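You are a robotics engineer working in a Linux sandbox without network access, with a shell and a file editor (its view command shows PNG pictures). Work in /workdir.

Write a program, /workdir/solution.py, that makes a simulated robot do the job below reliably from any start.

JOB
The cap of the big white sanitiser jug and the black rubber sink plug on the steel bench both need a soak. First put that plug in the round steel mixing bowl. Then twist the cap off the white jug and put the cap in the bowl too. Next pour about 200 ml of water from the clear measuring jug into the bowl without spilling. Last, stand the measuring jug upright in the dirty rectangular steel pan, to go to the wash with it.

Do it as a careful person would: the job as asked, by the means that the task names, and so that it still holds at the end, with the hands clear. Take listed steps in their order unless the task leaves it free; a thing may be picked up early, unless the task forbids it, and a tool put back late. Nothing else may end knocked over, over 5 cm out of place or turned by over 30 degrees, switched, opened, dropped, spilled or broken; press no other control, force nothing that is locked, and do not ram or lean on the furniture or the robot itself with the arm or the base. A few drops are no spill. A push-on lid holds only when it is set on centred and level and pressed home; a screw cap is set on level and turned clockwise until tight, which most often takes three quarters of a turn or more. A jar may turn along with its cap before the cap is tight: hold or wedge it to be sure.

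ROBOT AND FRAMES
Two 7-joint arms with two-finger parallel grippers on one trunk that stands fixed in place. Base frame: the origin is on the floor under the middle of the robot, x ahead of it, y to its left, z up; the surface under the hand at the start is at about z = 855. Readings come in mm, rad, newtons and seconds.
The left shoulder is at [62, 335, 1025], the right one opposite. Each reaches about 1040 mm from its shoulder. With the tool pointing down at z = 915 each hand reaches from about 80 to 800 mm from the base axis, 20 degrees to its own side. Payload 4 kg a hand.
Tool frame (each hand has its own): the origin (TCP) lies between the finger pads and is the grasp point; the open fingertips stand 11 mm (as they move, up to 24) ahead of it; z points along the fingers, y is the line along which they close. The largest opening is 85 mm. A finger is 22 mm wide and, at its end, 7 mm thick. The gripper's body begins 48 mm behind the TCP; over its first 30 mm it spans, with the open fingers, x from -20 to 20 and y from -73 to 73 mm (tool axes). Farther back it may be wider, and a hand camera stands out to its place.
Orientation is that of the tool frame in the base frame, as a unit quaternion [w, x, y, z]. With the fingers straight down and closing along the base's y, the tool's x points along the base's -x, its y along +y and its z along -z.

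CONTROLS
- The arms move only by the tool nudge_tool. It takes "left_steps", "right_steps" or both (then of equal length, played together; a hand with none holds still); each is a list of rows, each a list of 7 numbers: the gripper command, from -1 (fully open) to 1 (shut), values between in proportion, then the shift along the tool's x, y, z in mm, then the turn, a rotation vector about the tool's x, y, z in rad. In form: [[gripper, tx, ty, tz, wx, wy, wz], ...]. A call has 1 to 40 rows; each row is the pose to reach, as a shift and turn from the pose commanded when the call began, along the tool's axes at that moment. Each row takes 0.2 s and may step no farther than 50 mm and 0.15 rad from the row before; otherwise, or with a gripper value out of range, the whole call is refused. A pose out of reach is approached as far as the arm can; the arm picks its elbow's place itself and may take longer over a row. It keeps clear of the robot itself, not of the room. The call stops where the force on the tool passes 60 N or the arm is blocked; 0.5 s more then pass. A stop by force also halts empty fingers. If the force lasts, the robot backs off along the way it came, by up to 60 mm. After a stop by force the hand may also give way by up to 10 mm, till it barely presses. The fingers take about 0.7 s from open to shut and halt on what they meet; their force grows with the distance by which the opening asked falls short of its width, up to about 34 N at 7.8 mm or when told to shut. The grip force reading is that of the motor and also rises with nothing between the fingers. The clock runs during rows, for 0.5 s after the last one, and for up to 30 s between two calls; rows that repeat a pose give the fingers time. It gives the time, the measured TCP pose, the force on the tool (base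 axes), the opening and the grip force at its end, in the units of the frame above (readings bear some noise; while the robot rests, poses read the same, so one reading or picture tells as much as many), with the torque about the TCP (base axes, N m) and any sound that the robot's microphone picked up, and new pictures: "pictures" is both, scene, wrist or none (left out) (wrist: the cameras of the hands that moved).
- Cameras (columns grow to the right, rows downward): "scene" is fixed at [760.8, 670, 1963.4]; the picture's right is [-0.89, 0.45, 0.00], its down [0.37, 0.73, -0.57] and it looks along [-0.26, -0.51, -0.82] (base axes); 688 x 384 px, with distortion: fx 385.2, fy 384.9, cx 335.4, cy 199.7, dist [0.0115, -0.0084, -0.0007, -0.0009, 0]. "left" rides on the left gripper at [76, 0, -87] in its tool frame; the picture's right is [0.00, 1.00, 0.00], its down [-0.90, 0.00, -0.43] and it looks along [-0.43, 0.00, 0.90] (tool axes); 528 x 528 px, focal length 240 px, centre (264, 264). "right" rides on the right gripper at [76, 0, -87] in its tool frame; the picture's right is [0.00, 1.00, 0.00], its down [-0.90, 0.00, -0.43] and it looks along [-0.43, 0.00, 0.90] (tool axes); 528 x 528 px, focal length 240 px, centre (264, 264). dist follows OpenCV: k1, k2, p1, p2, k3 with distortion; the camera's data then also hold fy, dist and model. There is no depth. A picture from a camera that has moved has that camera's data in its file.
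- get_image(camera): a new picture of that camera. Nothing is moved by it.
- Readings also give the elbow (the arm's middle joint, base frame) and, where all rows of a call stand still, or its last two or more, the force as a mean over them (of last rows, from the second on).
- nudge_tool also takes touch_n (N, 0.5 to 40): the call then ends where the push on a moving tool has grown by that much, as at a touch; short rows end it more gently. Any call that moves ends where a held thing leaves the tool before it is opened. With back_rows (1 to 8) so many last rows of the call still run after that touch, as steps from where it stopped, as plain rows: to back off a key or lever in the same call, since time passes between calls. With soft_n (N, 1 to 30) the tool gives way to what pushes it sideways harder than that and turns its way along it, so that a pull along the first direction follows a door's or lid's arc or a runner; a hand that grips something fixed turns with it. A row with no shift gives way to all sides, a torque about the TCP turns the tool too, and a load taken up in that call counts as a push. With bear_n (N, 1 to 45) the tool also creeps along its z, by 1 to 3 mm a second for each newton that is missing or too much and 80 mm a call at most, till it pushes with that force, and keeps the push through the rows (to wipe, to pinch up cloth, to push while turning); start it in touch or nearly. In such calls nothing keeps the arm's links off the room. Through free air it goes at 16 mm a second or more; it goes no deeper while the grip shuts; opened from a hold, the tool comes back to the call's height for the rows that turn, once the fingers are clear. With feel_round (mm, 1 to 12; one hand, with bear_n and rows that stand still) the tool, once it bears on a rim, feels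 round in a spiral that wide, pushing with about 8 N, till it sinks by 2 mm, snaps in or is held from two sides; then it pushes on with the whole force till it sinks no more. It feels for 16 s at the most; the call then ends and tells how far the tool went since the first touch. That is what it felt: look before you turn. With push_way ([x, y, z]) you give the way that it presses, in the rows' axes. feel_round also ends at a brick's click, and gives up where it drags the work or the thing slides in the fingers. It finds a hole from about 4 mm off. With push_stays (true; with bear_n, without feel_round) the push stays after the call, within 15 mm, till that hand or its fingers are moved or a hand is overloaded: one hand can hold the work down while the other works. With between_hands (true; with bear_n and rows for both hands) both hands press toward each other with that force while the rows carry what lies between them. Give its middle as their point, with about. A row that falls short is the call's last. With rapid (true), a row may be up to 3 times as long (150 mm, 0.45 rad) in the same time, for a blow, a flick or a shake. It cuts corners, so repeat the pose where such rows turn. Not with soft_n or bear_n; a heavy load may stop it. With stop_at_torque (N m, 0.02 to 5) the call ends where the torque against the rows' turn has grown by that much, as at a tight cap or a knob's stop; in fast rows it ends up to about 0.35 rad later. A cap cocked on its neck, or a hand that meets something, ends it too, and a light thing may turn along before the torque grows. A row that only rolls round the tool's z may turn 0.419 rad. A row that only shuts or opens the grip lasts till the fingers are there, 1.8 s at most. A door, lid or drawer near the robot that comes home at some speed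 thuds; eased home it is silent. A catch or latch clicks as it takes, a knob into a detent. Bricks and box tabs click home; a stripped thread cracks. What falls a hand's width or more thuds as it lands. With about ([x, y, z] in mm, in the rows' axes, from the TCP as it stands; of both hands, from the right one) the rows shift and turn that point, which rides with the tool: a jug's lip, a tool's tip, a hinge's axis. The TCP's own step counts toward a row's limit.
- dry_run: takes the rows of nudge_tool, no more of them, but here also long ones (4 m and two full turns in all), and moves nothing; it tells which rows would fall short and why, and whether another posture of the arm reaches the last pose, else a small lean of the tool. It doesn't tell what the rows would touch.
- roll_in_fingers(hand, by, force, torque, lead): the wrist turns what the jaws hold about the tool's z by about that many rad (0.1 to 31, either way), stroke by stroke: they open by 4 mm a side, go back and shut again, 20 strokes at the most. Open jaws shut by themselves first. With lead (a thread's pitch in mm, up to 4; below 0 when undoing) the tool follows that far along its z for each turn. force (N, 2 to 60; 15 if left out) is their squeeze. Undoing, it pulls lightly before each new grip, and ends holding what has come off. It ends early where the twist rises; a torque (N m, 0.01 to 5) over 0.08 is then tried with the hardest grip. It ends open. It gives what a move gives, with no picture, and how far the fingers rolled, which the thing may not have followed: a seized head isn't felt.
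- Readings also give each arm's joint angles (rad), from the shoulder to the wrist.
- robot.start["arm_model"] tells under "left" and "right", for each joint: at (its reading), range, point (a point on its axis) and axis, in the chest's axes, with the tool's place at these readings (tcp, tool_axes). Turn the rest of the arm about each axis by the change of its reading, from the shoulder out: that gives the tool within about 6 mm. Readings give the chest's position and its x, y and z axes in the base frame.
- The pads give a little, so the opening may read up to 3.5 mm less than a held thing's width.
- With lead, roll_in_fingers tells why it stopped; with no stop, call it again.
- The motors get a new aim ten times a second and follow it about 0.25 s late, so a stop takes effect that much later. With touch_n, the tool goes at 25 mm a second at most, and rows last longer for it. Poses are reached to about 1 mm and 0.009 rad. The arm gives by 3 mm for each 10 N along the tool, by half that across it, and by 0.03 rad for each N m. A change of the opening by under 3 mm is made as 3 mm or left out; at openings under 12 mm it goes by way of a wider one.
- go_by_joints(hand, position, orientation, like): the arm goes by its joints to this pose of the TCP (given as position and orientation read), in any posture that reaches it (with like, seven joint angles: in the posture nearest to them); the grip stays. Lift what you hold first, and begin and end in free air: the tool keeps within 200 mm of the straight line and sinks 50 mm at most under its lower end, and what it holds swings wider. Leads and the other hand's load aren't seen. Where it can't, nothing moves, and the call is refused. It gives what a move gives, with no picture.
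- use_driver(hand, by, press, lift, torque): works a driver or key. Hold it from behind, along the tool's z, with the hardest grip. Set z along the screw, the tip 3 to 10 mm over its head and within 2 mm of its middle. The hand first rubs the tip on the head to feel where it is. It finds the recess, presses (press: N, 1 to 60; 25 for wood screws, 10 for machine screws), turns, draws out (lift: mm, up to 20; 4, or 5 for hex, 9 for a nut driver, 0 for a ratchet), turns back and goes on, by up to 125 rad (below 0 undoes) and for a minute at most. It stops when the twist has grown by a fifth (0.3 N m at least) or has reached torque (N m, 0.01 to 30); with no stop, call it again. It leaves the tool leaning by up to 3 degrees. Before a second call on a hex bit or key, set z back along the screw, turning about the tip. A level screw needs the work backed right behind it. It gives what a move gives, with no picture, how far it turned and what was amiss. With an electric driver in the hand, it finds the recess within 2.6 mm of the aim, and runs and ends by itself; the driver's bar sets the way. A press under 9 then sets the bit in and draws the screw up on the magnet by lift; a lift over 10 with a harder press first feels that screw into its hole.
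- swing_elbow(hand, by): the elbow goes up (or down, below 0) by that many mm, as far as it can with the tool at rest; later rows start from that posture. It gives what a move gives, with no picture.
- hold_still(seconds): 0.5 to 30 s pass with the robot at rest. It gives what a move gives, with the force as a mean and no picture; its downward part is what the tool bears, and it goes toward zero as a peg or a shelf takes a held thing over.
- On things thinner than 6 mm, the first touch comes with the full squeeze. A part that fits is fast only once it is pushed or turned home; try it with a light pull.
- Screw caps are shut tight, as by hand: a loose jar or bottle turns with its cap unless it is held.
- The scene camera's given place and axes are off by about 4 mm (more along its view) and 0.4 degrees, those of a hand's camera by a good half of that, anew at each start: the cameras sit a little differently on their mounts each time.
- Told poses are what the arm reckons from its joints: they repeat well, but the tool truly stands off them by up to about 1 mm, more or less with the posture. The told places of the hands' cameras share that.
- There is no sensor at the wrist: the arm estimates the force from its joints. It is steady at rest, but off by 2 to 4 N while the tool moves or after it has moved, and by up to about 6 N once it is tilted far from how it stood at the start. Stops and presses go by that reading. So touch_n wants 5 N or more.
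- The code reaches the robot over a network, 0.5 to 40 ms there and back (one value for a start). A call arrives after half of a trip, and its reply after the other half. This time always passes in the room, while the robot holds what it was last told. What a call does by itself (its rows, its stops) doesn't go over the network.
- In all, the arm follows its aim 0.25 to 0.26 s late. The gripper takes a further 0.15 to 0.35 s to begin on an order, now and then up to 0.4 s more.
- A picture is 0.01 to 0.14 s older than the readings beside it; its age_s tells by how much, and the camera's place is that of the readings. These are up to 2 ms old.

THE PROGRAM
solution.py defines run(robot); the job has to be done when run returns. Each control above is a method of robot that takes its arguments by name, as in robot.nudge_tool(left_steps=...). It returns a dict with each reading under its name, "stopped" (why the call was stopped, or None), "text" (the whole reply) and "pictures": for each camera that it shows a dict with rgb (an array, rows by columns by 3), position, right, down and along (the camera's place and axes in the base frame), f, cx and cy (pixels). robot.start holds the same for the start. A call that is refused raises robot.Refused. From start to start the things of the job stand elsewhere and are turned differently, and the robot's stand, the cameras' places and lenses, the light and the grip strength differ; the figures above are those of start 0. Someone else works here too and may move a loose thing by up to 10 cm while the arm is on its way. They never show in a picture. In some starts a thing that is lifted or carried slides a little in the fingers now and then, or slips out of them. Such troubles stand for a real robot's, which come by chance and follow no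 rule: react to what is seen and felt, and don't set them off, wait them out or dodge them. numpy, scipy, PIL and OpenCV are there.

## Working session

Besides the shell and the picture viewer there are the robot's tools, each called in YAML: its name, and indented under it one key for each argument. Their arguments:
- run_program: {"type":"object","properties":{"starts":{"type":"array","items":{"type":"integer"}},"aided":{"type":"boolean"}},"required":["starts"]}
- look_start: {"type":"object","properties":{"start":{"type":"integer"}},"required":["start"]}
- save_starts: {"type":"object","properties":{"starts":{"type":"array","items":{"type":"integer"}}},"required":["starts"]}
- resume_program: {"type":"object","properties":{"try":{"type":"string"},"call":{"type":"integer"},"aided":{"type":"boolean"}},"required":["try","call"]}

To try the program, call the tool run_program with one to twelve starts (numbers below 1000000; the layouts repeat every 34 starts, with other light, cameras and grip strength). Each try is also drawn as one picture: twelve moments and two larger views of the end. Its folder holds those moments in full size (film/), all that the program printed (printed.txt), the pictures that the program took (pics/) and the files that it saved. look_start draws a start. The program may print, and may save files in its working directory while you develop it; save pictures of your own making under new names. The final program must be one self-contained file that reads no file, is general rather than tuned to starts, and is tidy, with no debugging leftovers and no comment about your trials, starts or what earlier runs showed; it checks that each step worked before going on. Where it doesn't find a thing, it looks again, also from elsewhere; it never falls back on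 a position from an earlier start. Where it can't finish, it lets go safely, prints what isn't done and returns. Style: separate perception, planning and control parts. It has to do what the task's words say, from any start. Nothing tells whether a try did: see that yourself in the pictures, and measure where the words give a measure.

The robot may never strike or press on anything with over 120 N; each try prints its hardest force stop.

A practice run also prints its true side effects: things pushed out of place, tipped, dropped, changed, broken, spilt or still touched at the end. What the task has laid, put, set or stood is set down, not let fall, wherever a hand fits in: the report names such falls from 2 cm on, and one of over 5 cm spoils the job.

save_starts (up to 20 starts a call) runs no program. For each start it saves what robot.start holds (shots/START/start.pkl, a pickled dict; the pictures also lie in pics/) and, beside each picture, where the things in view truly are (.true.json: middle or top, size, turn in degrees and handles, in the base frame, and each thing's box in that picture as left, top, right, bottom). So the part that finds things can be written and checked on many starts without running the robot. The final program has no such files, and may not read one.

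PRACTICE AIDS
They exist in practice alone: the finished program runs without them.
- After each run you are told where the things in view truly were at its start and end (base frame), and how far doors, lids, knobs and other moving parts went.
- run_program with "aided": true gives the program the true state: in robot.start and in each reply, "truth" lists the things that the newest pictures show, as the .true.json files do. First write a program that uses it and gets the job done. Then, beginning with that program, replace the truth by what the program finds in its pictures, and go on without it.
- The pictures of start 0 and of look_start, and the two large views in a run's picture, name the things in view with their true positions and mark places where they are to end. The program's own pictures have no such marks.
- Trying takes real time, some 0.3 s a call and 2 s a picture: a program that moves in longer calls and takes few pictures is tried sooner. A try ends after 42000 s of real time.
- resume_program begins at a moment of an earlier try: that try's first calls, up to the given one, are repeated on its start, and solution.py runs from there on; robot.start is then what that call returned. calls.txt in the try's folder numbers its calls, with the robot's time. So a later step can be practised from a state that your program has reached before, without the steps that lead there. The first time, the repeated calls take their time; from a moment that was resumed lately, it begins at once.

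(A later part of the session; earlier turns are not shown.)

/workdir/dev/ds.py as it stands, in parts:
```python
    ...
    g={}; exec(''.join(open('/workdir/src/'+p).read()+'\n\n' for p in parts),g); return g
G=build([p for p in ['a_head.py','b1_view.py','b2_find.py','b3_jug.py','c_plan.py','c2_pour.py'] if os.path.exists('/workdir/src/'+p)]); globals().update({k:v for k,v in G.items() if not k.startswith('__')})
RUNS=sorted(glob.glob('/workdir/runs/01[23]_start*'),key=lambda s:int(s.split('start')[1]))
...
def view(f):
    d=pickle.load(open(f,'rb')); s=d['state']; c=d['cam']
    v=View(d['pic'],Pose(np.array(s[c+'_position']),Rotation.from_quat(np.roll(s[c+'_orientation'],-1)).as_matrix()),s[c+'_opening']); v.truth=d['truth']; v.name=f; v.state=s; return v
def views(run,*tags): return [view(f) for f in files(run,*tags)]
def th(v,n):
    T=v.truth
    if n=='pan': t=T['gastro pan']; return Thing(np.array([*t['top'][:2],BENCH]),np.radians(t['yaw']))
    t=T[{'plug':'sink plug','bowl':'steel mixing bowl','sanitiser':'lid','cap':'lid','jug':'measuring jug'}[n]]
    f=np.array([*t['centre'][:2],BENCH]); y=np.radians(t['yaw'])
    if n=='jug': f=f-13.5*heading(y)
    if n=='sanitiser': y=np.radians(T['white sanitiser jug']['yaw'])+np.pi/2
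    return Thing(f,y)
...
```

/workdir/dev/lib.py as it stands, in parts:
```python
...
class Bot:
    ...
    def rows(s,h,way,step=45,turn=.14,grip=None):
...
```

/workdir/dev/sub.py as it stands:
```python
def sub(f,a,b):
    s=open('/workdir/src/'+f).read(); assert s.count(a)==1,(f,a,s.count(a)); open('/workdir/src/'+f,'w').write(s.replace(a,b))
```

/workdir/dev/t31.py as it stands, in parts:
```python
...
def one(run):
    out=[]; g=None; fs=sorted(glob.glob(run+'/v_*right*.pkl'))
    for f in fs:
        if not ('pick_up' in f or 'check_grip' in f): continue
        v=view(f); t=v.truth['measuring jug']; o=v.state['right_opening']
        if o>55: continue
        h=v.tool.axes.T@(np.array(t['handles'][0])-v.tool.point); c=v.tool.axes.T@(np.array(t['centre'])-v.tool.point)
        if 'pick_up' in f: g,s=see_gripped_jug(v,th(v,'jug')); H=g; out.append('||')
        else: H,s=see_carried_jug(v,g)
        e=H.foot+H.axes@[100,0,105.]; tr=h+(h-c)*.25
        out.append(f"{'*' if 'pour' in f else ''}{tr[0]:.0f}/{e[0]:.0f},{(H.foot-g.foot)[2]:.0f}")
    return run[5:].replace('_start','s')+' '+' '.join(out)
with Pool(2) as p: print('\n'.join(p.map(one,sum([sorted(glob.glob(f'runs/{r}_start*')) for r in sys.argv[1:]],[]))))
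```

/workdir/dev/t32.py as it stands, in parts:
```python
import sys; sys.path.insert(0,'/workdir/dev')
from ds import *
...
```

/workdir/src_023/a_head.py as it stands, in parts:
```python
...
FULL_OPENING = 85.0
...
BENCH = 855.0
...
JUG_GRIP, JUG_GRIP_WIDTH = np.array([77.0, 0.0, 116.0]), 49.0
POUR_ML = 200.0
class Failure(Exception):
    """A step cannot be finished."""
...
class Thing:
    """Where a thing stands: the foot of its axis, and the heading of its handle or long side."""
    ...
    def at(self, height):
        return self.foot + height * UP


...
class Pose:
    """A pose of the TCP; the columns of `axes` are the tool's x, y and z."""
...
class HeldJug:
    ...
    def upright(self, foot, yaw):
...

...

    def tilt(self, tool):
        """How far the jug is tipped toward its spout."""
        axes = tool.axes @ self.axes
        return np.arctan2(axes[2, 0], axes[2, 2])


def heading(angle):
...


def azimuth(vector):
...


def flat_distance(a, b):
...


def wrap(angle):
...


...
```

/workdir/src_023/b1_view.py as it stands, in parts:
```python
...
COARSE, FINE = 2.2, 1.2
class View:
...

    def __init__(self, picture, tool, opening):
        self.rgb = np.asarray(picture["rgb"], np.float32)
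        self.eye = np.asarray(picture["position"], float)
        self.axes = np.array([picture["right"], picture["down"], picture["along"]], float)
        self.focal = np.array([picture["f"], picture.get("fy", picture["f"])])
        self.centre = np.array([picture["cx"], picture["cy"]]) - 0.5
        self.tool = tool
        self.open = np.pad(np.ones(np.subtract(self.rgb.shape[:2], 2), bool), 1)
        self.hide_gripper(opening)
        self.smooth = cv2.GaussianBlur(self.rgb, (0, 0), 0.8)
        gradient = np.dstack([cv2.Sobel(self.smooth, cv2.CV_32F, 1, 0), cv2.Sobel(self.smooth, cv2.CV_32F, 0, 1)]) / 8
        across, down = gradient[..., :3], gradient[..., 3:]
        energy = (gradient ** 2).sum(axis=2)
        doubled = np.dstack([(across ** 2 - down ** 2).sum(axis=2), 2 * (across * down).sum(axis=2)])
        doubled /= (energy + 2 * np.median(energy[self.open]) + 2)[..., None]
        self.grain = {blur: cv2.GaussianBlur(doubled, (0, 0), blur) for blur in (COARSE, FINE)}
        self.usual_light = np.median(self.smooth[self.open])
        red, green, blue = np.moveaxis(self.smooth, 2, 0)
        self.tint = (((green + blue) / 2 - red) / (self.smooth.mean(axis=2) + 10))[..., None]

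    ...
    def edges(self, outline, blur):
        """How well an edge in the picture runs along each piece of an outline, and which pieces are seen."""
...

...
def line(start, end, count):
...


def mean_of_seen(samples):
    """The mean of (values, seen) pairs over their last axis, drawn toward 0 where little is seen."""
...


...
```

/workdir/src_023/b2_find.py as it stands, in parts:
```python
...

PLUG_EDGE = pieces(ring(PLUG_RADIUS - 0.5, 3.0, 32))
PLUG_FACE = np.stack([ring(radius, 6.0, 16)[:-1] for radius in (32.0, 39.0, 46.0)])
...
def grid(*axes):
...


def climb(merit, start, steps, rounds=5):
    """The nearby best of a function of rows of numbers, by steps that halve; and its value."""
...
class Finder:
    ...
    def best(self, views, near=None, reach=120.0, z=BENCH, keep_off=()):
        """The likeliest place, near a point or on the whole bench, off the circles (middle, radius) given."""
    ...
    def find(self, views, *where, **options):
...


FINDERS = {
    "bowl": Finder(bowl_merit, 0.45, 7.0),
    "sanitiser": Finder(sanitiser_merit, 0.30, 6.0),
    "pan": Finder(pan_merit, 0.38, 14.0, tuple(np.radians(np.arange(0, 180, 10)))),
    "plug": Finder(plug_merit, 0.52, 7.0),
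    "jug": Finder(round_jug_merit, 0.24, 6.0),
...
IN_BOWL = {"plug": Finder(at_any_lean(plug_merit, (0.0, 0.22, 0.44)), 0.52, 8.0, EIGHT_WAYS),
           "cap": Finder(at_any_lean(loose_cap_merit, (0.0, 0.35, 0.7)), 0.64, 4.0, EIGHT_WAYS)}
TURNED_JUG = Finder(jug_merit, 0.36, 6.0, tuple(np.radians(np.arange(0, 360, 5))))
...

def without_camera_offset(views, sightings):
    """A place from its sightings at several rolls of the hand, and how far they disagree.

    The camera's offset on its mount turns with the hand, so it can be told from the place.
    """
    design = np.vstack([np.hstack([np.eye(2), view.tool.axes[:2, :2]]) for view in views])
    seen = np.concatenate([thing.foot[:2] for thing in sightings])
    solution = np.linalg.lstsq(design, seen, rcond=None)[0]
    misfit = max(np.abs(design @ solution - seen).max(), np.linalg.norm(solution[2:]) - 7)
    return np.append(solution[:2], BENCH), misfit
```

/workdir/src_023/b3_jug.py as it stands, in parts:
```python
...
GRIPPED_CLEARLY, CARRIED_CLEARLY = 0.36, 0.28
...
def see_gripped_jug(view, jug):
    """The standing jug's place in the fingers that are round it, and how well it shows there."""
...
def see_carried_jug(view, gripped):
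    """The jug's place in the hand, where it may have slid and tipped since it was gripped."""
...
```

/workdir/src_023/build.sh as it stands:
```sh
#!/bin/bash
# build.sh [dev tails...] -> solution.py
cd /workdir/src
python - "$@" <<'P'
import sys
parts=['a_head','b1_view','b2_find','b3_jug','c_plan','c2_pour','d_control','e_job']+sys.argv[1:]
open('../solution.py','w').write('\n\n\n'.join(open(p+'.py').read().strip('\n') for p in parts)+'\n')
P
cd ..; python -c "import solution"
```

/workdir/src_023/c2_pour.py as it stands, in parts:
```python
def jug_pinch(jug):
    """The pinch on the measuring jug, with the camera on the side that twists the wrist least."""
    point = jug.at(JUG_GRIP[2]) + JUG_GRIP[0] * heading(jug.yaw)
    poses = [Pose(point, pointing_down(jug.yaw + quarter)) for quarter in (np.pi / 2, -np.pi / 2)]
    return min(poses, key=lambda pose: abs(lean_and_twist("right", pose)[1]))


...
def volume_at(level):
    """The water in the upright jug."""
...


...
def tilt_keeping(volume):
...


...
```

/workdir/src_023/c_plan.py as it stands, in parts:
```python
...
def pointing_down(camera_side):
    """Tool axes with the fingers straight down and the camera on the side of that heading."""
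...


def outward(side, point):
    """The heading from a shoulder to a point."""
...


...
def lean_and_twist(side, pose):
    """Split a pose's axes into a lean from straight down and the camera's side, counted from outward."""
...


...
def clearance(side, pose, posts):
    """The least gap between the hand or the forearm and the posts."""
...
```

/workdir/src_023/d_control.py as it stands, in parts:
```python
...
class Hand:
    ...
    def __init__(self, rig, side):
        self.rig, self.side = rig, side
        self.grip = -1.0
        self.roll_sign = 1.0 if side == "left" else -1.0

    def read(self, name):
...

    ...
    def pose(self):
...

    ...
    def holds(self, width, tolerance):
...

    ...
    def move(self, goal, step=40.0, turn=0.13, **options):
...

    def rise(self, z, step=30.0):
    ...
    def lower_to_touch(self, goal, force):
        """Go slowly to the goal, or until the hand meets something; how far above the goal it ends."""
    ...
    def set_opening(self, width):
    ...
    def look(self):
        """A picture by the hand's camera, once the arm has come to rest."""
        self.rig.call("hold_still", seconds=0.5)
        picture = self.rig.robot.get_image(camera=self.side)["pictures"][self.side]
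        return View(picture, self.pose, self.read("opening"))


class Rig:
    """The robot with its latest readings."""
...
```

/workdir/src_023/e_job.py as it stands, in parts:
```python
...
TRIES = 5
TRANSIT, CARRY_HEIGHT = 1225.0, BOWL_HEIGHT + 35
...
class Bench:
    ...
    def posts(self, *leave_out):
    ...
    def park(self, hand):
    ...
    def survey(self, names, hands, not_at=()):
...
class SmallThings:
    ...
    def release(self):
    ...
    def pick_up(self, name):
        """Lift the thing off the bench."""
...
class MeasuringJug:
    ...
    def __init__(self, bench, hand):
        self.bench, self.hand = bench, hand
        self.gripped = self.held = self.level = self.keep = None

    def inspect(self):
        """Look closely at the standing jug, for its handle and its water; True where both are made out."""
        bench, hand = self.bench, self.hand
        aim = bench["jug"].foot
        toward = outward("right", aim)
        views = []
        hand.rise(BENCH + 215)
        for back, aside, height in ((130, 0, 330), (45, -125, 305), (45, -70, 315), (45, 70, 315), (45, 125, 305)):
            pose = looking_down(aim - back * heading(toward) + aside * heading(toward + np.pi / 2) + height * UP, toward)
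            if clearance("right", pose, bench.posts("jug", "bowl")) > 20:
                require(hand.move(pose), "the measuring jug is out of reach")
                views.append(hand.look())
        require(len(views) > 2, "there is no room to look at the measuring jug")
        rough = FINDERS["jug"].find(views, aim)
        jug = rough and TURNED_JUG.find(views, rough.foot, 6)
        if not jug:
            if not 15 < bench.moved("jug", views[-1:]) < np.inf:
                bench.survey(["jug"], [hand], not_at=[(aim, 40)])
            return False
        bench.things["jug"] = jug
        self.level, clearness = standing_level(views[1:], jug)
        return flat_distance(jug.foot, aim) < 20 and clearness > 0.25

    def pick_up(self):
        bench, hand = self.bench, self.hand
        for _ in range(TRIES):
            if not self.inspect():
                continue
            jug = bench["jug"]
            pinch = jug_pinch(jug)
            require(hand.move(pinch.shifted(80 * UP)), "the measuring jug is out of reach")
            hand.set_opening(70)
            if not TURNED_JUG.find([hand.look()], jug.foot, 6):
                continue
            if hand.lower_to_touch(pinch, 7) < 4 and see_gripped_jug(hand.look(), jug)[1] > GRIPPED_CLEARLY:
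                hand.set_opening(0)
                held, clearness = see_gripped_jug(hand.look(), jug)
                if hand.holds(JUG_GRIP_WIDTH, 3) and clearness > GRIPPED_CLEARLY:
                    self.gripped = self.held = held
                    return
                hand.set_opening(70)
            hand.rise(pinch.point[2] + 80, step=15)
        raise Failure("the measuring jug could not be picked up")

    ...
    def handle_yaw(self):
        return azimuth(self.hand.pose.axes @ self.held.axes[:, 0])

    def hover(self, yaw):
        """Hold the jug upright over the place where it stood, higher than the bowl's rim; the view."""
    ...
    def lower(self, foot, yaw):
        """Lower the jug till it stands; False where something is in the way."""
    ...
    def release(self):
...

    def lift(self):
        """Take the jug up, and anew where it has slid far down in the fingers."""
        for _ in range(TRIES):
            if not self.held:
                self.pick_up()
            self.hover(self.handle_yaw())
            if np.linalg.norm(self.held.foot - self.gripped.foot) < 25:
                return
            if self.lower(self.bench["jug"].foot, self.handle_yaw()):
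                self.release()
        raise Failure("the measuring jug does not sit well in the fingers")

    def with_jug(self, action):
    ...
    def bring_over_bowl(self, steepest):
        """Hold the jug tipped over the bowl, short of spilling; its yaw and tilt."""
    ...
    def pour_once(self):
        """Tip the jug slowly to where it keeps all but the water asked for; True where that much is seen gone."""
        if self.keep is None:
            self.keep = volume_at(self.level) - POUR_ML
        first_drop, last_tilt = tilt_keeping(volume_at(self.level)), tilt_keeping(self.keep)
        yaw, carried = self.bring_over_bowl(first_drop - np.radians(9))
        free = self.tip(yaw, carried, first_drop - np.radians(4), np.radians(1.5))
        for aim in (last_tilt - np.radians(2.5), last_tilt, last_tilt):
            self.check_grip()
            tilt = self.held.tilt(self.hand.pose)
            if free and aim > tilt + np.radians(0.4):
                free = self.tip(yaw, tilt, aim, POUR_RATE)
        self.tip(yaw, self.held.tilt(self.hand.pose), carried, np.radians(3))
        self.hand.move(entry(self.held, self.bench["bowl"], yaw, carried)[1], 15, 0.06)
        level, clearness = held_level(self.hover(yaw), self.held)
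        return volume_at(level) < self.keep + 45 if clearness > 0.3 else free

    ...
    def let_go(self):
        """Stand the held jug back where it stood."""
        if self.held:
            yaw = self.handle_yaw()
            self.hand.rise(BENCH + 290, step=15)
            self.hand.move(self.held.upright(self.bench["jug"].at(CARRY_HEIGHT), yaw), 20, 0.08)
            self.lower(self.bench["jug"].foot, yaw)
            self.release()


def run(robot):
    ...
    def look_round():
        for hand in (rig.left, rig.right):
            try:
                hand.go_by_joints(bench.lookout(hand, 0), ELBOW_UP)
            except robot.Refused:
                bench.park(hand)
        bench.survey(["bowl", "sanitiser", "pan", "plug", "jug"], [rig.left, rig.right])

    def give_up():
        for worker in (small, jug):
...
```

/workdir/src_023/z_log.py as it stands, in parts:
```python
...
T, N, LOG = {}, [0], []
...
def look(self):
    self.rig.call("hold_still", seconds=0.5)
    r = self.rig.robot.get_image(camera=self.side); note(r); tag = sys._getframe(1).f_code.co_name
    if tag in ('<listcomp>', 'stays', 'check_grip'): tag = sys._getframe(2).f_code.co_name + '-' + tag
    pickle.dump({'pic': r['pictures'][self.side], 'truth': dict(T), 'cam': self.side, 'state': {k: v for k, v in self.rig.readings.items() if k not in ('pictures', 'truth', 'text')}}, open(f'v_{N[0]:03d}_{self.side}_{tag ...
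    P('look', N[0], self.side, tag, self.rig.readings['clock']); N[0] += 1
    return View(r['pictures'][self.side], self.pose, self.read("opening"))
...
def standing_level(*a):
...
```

View /workdir/view/m1.png

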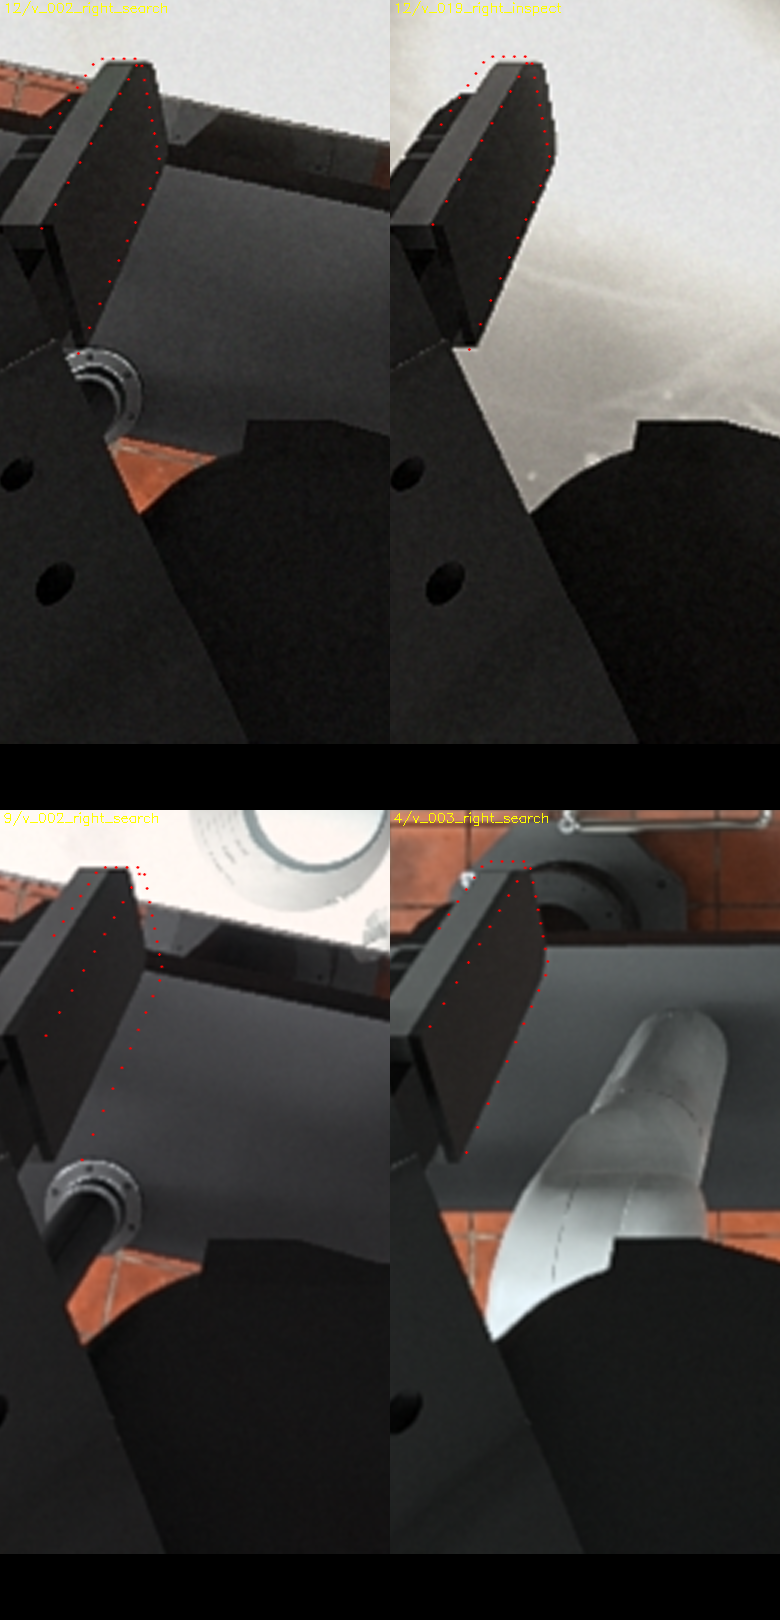

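```bash
cd /workdir; cat > dev/t33.py <<'E'
import sys; sys.path.insert(0,'/workdir/dev')
from ds import *
from multiprocessing import Pool
def fingers(half=42.5,tip=11.,th=7.,w=11.,ln=37.):
    out=[]
    for s in (1,-1):
        a,b=s*half,s*(half+th)
        out+=[line([w,a,tip],[w,b,tip],8),line([w,a,tip],[-w,a,tip],8),line([-w,a,tip],[-w,a,tip-ln],12),line([w,b,tip],[w,b,tip-10],4)]
    return np.vstack(out)
F=fingers()
def cal(views):
    def merit(rows,blur): return mean_of_seen([(v.edges(v.tool.point+(F-rows[:,None,None])@v.tool.axes.T,blur)[0],np.ones((len(rows),len(F)))) for v in views])
    r=np.arange(-7.5,7.6,1.5); rows=grid(r,r,r)
    return climb(lambda x:merit(x,FINE),rows[merit(rows,COARSE).argmax()],(.5,.5,.5))
def one(run):
    S=views(run,'right_search')[:2]; I=views(run,'right_inspect')[:5]
    if not I: return None
    a,sa=cal(S); b,sb=cal(I)
    P=[v for v in views(run,'right_pick_up') if v.state['right_opening']<55][0]
    t=P.truth['measuring jug']; h=P.tool.axes.T@(np.array(t['handles'][0])-P.tool.point); c=P.tool.axes.T@(np.array(t['centre'])-P.tool.point)
    out=[]
    for e in (0*b,b):
        v=copy.copy(P); v.eye=v.eye+v.tool.axes@e; g,s=see_gripped_jug(v,th(v,'jug'))
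        out+=[(g.foot+g.axes@[93.5,0,80.]-h)[0],*(g.foot+g.axes@[13.5,0,72.5]-c)]
    return np.array([*a,sa,*b,sb,*out])
with Pool(2) as p: R=np.array([r for r in p.map(one,sum([sorted(glob.glob(f'runs/{r}_start*')) for r in sys.argv[1:]],[])) if r is not None])
np.set_printoptions(precision=1,suppress=True,linewidth=200); print(R[:14]); np.set_printoptions(precision=2); print(R.mean(0)); print(R.std(0)); print('survey-inspect',(R[:,:3]-R[:,4:7]).std(0),abs(R[:,:3]-R[:,4:7]).max(0)); np.save('/tmp/R.npy',R)
E
python dev/t33.py 020 021 023
```

```text
[[ 0.7 -0.8  4.2  0.6  0.4 -0.5  4.2  0.6  0.4 -0.6  0.7 -1.1  0.8 -0.3  0.2  3.1]
 [ 3.5  0.3  1.1  0.6  3.6  0.2  1.   0.6 -2.5 -2.9  0.9 -1.5  1.1  0.7  1.1 -0.5]
 [ 1.2 -2.1  6.4  0.6  1.4 -1.8  6.3  0.7  0.1 -0.8  1.2 -5.3  0.5  0.4 -0.5  2.1]
 [ 0.8 -2.1 -0.9  0.6  1.  -2.4 -0.9  0.6  0.1 -0.1  2.9  1.1  1.1  1.   0.5  0.2]
 [ 0.6  0.3  3.2  0.6  0.6  0.3  3.2  0.6 -3.5 -3.8 -1.7  0.1  1.  -0.7 -1.4  0.4]
 [ 3.   3.7  2.   0.6  2.9  3.9  2.   0.6 -1.2 -2.5 -2.4 -2.6  2.   0.4  1.4 -0.6]
 [ 0.9 -0.3 -0.3  0.6  0.8 -0.3 -0.5  0.6  1.4 -1.2 -0.9  1.6  2.2 -0.5 -1.2  1.2]
 [ 0.3  1.   5.9  0.6  0.4  0.8  6.   0.6  2.3  0.7 -2.6 -4.9  3.   1.1 -1.8  1. ]
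 [ 3.5 -0.1 -2.   0.6  3.3  0.1 -2.3  0.6 -0.4 -2.  -0.3  2.4  2.6  1.3 -0.1  0.2]
 [ 3.   3.8  5.   0.6  2.8  3.8  4.6  0.6 -2.4 -3.2 -3.1 -4.   0.6 -0.5  0.6  0.4]
 [ 1.8  1.8  5.3  0.6  1.6  2.   4.9  0.6  1.  -0.5  1.2 -3.8  2.7  1.2  3.1  1.1]
 [ 0.3  2.8  3.5  0.6  0.1  3.   3.2  0.6  1.2  0.8  1.2 -0.7  1.4  1.   4.1  2.4]
 [-0.1  1.2  1.9  0.6 -0.2  1.3  1.3  0.5  1.5 -0.1 -3.3 -0.4  1.1 -0.3 -1.7  0.8]
 [-2.9 -2.9  3.3  0.6 -3.  -2.8  3.6  0.7  4.3  3.9  4.5 -3.5  1.1  0.8  1.6  0.1]]
[ 1.02  0.07  1.6   0.59  0.96  0.07  1.49  0.63  0.73 -0.62 -0.48 -0.6   1.66  0.42 -0.46  0.89]
[1.52 1.65 2.34 0.03 1.59 1.67 2.35 0.04 1.79 1.6  2.33 2.3  0.87 0.73 1.8  0.94]
survey-inspect [0.2  0.21 0.23] [0.44 0.41 0.53]
```

```bash
cd /workdir; cat > dev/t34.py <<'E'
import sys; sys.path.insert(0,'/workdir/dev')
from ds import *
from multiprocessing import Pool
def one(run):
    out=[]; g=None; fs=sorted(glob.glob(run+'/v_*right*.pkl'))
    for f in fs:
        if not ('pick_up' in f or 'check_grip' in f): continue
        v=view(f); t=v.truth['measuring jug']; o=v.state['right_opening']
        if o>55: continue
        h=v.tool.axes.T@(np.array(t['handles'][0])-v.tool.point); c=v.tool.axes.T@(np.array(t['centre'])-v.tool.point)
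        if 'pick_up' in f: g,s=see_gripped_jug(v,th(v,'jug')); h0,c0,o0=h,c,o; continue
        H,s=see_carried_jug(v,g)
        e=H.foot+H.axes@[100,0,105.]-g.foot-g.axes@[100,0,105.]
        out.append([int(run.split('start')[1]),t['tilt'],(h-h0)[0],(c-c0)[0],(h-h0)[2],(c-c0)[2],np.linalg.norm(H.foot-g.foot),e[0],e[2],o0-o,s])
    return out
with Pool(2) as p: R=np.array(sum(p.map(one,sum([sorted(glob.glob(f'runs/{r}_start*')) for r in sys.argv[1:]],[])),[]))
np.save('/tmp/R2.npy',R); np.set_printoptions(precision=1,suppress=True,linewidth=200)
U=R[R[:,1]<15]; ev=(abs(U[:,2])>2.5)|(U[:,5]>5.5)
print('start tilt dhx dcx dhz dcz | norm ex ez dopen score'); print(U[ev]); print('quiet',(~ev).sum()); print(np.percentile(abs(U[~ev]),[50,90,98,100],axis=0))
E
python dev/t34.py 016 017 020 021 023
```

```text
start tilt dhx dcx dhz dcz | norm ex ez dopen score
[[20.   1.   5.7  0.5  2.9  9.2 13.4  3.1  6.1  1.2  0.6]
 [20.   2.   5.4  1.1  3.4  8.9  7.3  2.2 -0.6  0.9  0.6]
 [20.   1.   5.7  1.4  2.8  8.8 13.4  4.8  4.1  0.9  0.5]
 [25.   3.   5.1 -0.4  3.   8.9 13.7  6.2  2.9  0.7  0.5]
 [25.   1.   5.9  1.4  2.7  9.1 14.4  5.   4.6  0.7  0.5]
 [28.   2.  -5.2 -0.6  1.5  7.7 12.4 -7.3  3.4  0.7  0.5]
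 [28.   1.  -9.4 -2.1  6.  11.8 12.7 -8.   3.7  1.5  0.6]
 [28.   5.  -2.9 -0.2  0.9  7.  10.3 -3.3  0.8  0.7  0.7]
 [30.   4.   0.1 -0.7  0.4  6.5 10.1 -0.6  0.1  0.4  0.7]
 [30.   1.  -0.1 -0.1  0.5  6.9 10.4 -1.3  0.4  0.4  0.7]
 [30.   0.  -0.6 -1.4  2.3  9.3 11.7 -0.7  2.5  0.4  0.5]
 [ 5.   0.  -4.8 -0.3  4.2  9.3 14.7 -5.1  3.   0.8  0.5]
 [ 2.   1.   5.5  0.5  3.4  8.7 13.9  1.5  7.   0.8  0.6]
 [ 2.   0.   6.6  1.1  4.   8.2 14.2  1.3  7.4  0.8  0.6]
 [ 2.   0.   6.9  2.2  4.1  9.3 13.   3.7  4.4  0.8  0.5]
 [24.   3.   1.5 -0.1  0.6  6.3  7.5  2.4  0.4  0.6  0.7]
 [24.   0.   1.   0.4  0.6  6.   7.3  2.9 -0.6  0.6  0.7]
 [24.   1.   1.7 -0.6  0.6  6.4  8.8  2.2 -0.3  0.6  0.7]
 [24.   0.   1.  -0.8  0.2  6.1  8.4 -0.1  1.5  0.6  0.6]
 [25.   3.   3.6  0.4  1.6  7.1 12.3  1.6  1.3  0.4  0.6]
 [12.   5.   7.6  1.7  4.  12.2 15.6  5.3  4.6  1.5  0.6]
 [12.   5.   6.8  1.2  4.2 12.  18.3  2.5  7.5  1.5  0.5]
 [12.   4.  12.6  2.1  7.  13.2 13.8  0.   8.9  2.3  0.5]
 [12.   4.  12.1  1.5  7.7 13.1 13.9  0.3  8.7  2.3  0.4]
 [ 2.   2.  -6.6 -0.5  6.2 12.4 13.4 -6.   2.3  1.2  0.5]
 [20.   1.  -3.7 -0.7  1.   5.5  8.5 -3.1 -0.4  0.6  0.5]
 [25.   0.  -6.2 -1.8  2.5  6.   6.7 -3.7  1.3  0.7  0.5]
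 [25.   2.  -5.9 -2.2  2.8  6.   5.8  0.7 -2.8  0.7  0.5]
 [25.   0.  -6.  -1.3  2.9  5.8 10.3 -7.   0.9  0.7  0.5]]
quiet 203
[[14.   1.   0.4  0.4  0.3  1.6  3.   1.3  0.6  0.4  0.6]
 [29.   2.   1.   1.   0.6  2.5  5.2  2.7  2.1  0.8  0.7]
 [32.   5.   1.6  2.1  0.9  4.1  9.7  3.6  2.7  0.9  0.7]
 [32.   8.   2.2  4.6  2.2  5.3 12.2  4.8  3.7  1.1  0.7]]
```

```bash
cd /workdir; python - <<'E'
import sys; sys.path.insert(0,'dev')
from sub import sub
sub('b1_view.py','''    def __init__(self, picture, tool, opening):
        self.rgb = np.asarray(picture["rgb"], np.float32)
        self.eye = np.asarray(picture["position"], float)
''','''    def __init__(self, picture, tool, opening, camera_shift=(0.0, 0.0, 0.0)):
        self.rgb = np.asarray(picture["rgb"], np.float32)
        self.eye = picture["position"] + tool.axes @ camera_shift
''')
sub('b2_find.py','''def without_camera_offset(''','''def camera_shift(views):
    """How far the camera sits off its told place, in the tool's axes, going by the outline of the open fingers."""
    def merit(shifts, blur):
        return np.mean([view.edges(view.tool.point + (OPEN_FINGERS - shifts[:, None, None]) @ view.tool.axes.T, blur)[0]
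                        for view in views], axis=(0, 2))

    shifts = grid(*[np.arange(-9.0, 9.1, 1.5)] * 3)
    shift, score = climb(lambda rows: merit(rows, FINE), shifts[merit(shifts, COARSE).argmax()], (0.5, 0.5, 0.5))
    return shift if score > 0.4 else np.zeros(3)


def without_camera_offset(''')
sub('b2_find.py','''PLUG_EDGE = pieces''','''def open_finger(side):
    """The outline of a fully open finger's end as its own camera sees it, in the tool's axes."""
    inner, outer, near, far, tip = side * FULL_OPENING / 2, side * (FULL_OPENING / 2 + 7), 10.0, -12.0, 9.5
    corners = [(near, outer, tip - 10), (near, outer, tip), (near, inner, tip), (far, inner, tip), (far, inner, tip - 37)]
    return np.vstack([line(start, end, count) for start, end, count in zip(corners, corners[1:], (4, 8, 8, 12))])


OPEN_FINGERS = np.vstack([open_finger(1), open_finger(-1)])
PLUG_EDGE = pieces''')
sub('d_control.py','''        self.grip = -1.0
''','''        self.grip, self.camera_shift = -1.0, np.zeros(3)
''')
sub('d_control.py','''self.read("opening"))


class Rig''','''self.read("opening"), self.camera_shift)


class Rig''')
sub('z_log.py','''self.pose, self.read("opening"))''','''self.pose, self.read("opening"), self.camera_shift)''')
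sub('z_log.py','''{'pic': r''','''{'shift': self.camera_shift, 'pic': r''')
sub('e_job.py','''                bench.park(hand)
        bench.survey(''','''                bench.park(hand)
            hand.set_opening(FULL_OPENING)
            hand.camera_shift = camera_shift([hand.look()])
        bench.survey(''')
sub('e_job.py','''        self.gripped = self.held = self.level = self.keep = None
''','''        self.gripped = self.held = self.opening = self.level = None
        self.regrips = 0
''')
sub('e_job.py','''        rough = FINDERS["jug"].find(views, aim)
        jug = rough and TURNED_JUG.find(views, rough.foot, 6)
''','''        jug = TURNED_JUG.find(views, FINDERS["jug"].best(views, aim).foot, 6)
''')
sub('e_job.py','''        self.level, clearness = standing_level(views[1:], jug)
        return flat_distance(jug.foot, aim) < 20 and clearness > 0.25
''','''        if flat_distance(jug.foot, aim) > 20:
            return False
        if self.level is None:
            level, clearness = standing_level(views[1:], jug)
            self.level = level if clearness > 0.25 else None
        return self.level is not None

    def grip(self):
        """Centre the open fingers on the handle that is between them, and shut them; True where they hold it."""
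        hand = self.hand
        held, clearness = see_gripped_jug(hand.look(), self.bench["jug"])
        if clearness < GRIPPED_CLEARLY:
            return False
        hand.move(jug_pinch(held.standing(hand.pose), azimuth(hand.pose.axes[:, 0])), step=3.0)
        hand.set_opening(0)
        held, clearness = see_gripped_jug(hand.look(), self.bench["jug"])
        if hand.holds(JUG_GRIP_WIDTH, 3) and clearness > GRIPPED_CLEARLY:
            self.gripped, self.held, self.opening = held, held, hand.read("opening")
        return self.held is not None
''')
sub('e_job.py','''            pinch = jug_pinch(jug)
''','''            pinch = jug_pinch(jug, outward("right", jug.foot))
''')
sub('e_job.py','''            if hand.lower_to_touch(pinch, 7) < 4 and see_gripped_jug(hand.look(), jug)[1] > GRIPPED_CLEARLY:
                hand.set_opening(0)
                held, clearness = see_gripped_jug(hand.look(), jug)
                if hand.holds(JUG_GRIP_WIDTH, 3) and clearness > GRIPPED_CLEARLY:
                    self.gripped = self.held = held
                    return
                hand.set_opening(70)
            hand.rise''','''            if hand.lower_to_touch(pinch, 7) < 4 and self.grip():
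                return
            hand.set_opening(70)
            hand.rise''')
sub('c2_pour.py','''def jug_pinch(jug):
    """The pinch on the measuring jug, with the camera on the side that twists the wrist least."""
    point = jug.at(JUG_GRIP[2]) + JUG_GRIP[0] * heading(jug.yaw)
    poses = [Pose(point, pointing_down(jug.yaw + quarter)) for quarter in (np.pi / 2, -np.pi / 2)]
    return min(poses, key=lambda pose: abs(lean_and_twist("right", pose)[1]))
''','''def jug_pinch(jug, camera_side):
    """The pinch on the measuring jug that has the camera nearest to that side."""
    quarter = np.copysign(np.pi / 2, wrap(camera_side - jug.yaw))
    return Pose(jug.at(JUG_GRIP[2]) + JUG_GRIP[0] * heading(jug.yaw), pointing_down(jug.yaw + quarter))
''')
sub('a_head.py','''    def tilt(self, tool):''','''    def yaw(self, tool):
        return azimuth(tool.axes @ self.axes[:, 0])

    def standing(self, tool):
        return Thing(np.append((tool.point + tool.axes @ self.foot)[:2], BENCH), self.yaw(tool))

    def tilt(self, tool):''')
sub('e_job.py','''        return azimuth(self.hand.pose.axes @ self.held.axes[:, 0])
''','''        return self.held.yaw(self.hand.pose)
''')
sub('e_job.py','''    def lift(self):
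        """Take the jug up, and anew where it has slid far down in the fingers."""
        for _ in range(TRIES):
            if not self.held:
                self.pick_up()
            self.hover(self.handle_yaw())
            if np.linalg.norm(self.held.foot - self.gripped.foot) < 25:
                return
            if self.lower(self.bench["jug"].foot, self.handle_yaw()):
                self.release()
        raise Failure("the measuring jug does not sit well in the fingers")
''','''    def needs_new_grip(self):
        """Whether the jug has slid far down, or its handle to the pad's edge, where the fingers close further."""
        slid = np.linalg.norm(self.held.foot - self.gripped.foot)
        return self.regrips < TRIES - 2 and (slid > 22 or self.hand.read("opening") < self.opening - 1.15)

    def set_back(self):
        """Stand the jug, held over its old place, on the bench again; turned as at first if the bowl is too near."""
        jug, yaw = self.bench["jug"], self.handle_yaw()
        if clearance("right", self.held.upright(jug.foot, yaw), self.bench.posts("jug")) < 8:
            yaw = jug.yaw
            self.hover(yaw)
        if self.lower(jug.foot, yaw):
            self.release()

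    def lift(self):
        """Have the jug hang well gripped over its place."""
        while True:
            if not self.held:
                self.pick_up()
            self.hover(self.handle_yaw())
            if not self.needs_new_grip():
                return
            self.regrips += 1
            self.set_back()
''')
sub('e_job.py','''        if self.keep is None:
            self.keep = volume_at(self.level) - POUR_ML
        first_drop, last_tilt = tilt_keeping(volume_at(self.level)), tilt_keeping(self.keep)
        yaw, carried = self.bring_over_bowl(first_drop - np.radians(9))
''','''        keep = volume_at(self.level) - POUR_ML
        first_drop, last_tilt = tilt_keeping(volume_at(self.level)), tilt_keeping(keep)
        yaw, carried = self.bring_over_bowl(first_drop - np.radians(9))
        if self.needs_new_grip():
            return False
''')
sub('e_job.py','volume_at(level) < self.keep + 45','volume_at(level) < keep + 45')
sub('e_job.py','''            yaw = self.handle_yaw()
            self.hand.rise(BENCH + 290, step=15)
            self.hand.move(self.held.upright(self.bench["jug"].at(CARRY_HEIGHT), yaw), 20, 0.08)
            self.lower(self.bench["jug"].foot, yaw)
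            self.release()
''','''            jug = self.bench["jug"]
            self.hand.rise(BENCH + 290, step=15)
            self.hand.move(self.held.upright(jug.at(CARRY_HEIGHT), jug.yaw), 20, 0.08)
            self.lower(jug.foot, jug.yaw)
            self.release()
''')
s=open('dev/ds.py').read().replace("s[c+'_opening']); v.truth","s[c+'_opening'],d.get('shift',np.zeros(3))); v.truth"); open('dev/ds.py','w').write(s)
E
src/build.sh z_log; cat > dev/t27.py <<'E'
import sys; sys.path.insert(0,'/workdir/dev')
from ds import *
for run in sorted(glob.glob('runs/023_start*')):
    out=[]; S=views(run,'left_search')[:2]; e=camera_shift(S[1:]); 
    for v in views(run,'lies_in_bowl'):
        v.eye=v.eye+v.tool.axes@e
        b=th(v,'bowl'); c=th(v,'cap'); there=flat_distance(b.foot,c.foot)<100
        r=IN_BOWL['cap'].best([v],b.foot,60,z=BENCH+6)
        out.append(f"{'CAP' if there else 'no'} {r.score:.2f}"+(f"({flat_distance(r.foot,c.foot):.0f},t{v.truth['lid']['tilt']})" if there else f" p{IN_BOWL['plug'].best([v],b.foot,60,z=BENCH+6).score:.2f}"))
    print(run[5:],e.round(1),(e-camera_shift(S[:1])).round(1),*out,sep=' | ')
E
time python dev/t27.py
```

```text
023_start1 | [ 0.9  2.4 -2.8] | [ 0.  -0.4  0.4] | no 0.49 p0.69 | CAP 0.61(2,t0) | CAP 0.59(2,t0) | CAP 0.73(2,t0)
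023_start10 | [ 1.8  0.7 -2.2] | [0.2 0.3 0.4] | no 0.50 p0.79 | CAP 0.62(2,t12) | CAP 0.62(2,t12) | CAP 0.82(2,t12)
023_start12 | [ 2.1  0.5 -2.1] | [-0.8  0.7 -1.6] | no 0.48 p0.73 | CAP 0.65(6,t9)
023_start14 | [ 0.2 -0.8  1.1] | [ 0.3  0.  -0.2] | no 0.50 p0.70 | CAP 0.70(1,t0)
023_start2 | [-0.6  1.5  2.2] | [ 0.3 -0.2 -1.1] | no 0.48 p0.70 | CAP 0.64(6,t0) | CAP 0.63(2,t0) | CAP 0.75(2,t0)
023_start20 | [-0.  -0.9 -1.4] | [-0.3  0.5 -1.2] | no 0.53 p0.71 | CAP 0.67(3,t9)
023_start24 | [ 1.1 -3.4  2.1] | [-0.4  0.3  0.6] | no 0.48 p0.74 | CAP 0.66(6,t0)
023_start25 | [-2.1 -0.9 -0.5] | [ 0.5 -0.1 -0.1] | no 0.50 p0.75 | CAP 0.67(4,t16)
023_start4 | [-1.9  0.5  4.1] | [ 0.3 -0.  -0.5] | no 0.47 p0.69 | CAP 0.64(1,t0)
023_start7 | [-0.4  0.1  2.2] | [-0.1  0.   0.1] | no 0.56 p0.78 | CAP 0.73(4,t0)
023_start8 | [-2.2 -0.   3.2] | [-0.3  0.1 -0.5] | no 0.46 p0.73 | CAP 0.64(2,t11)
023_start9 | [-1.   0.6  0.4] | [-0.5 -0.1 -1.3] | no 0.43 p0.67 | CAP 0.71(2,t0)
real	0m43.382s
user	0m42.965s
sys	0m0.251s
```

```bash
cd /workdir; wc -l src/*.py; ls
```

```text
  132 src/a_head.py
  110 src/b1_view.py
  255 src/b2_find.py
  108 src/b3_jug.py
   66 src/c2_pour.py
  126 src/c_plan.py
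  115 src/d_control.py
  554 src/e_job.py
   91 src/stage1.py
   10 src/z_cal.py
   33 src/z_cyc.py
   15 src/z_dump.py
   40 src/z_log.py
    2 src/z_pre.py
    8 src/z_slip.py
 1665 total
dev
pics
runs
shots
solution.py
src
src_021
src_023
start0
tab.py
view
```

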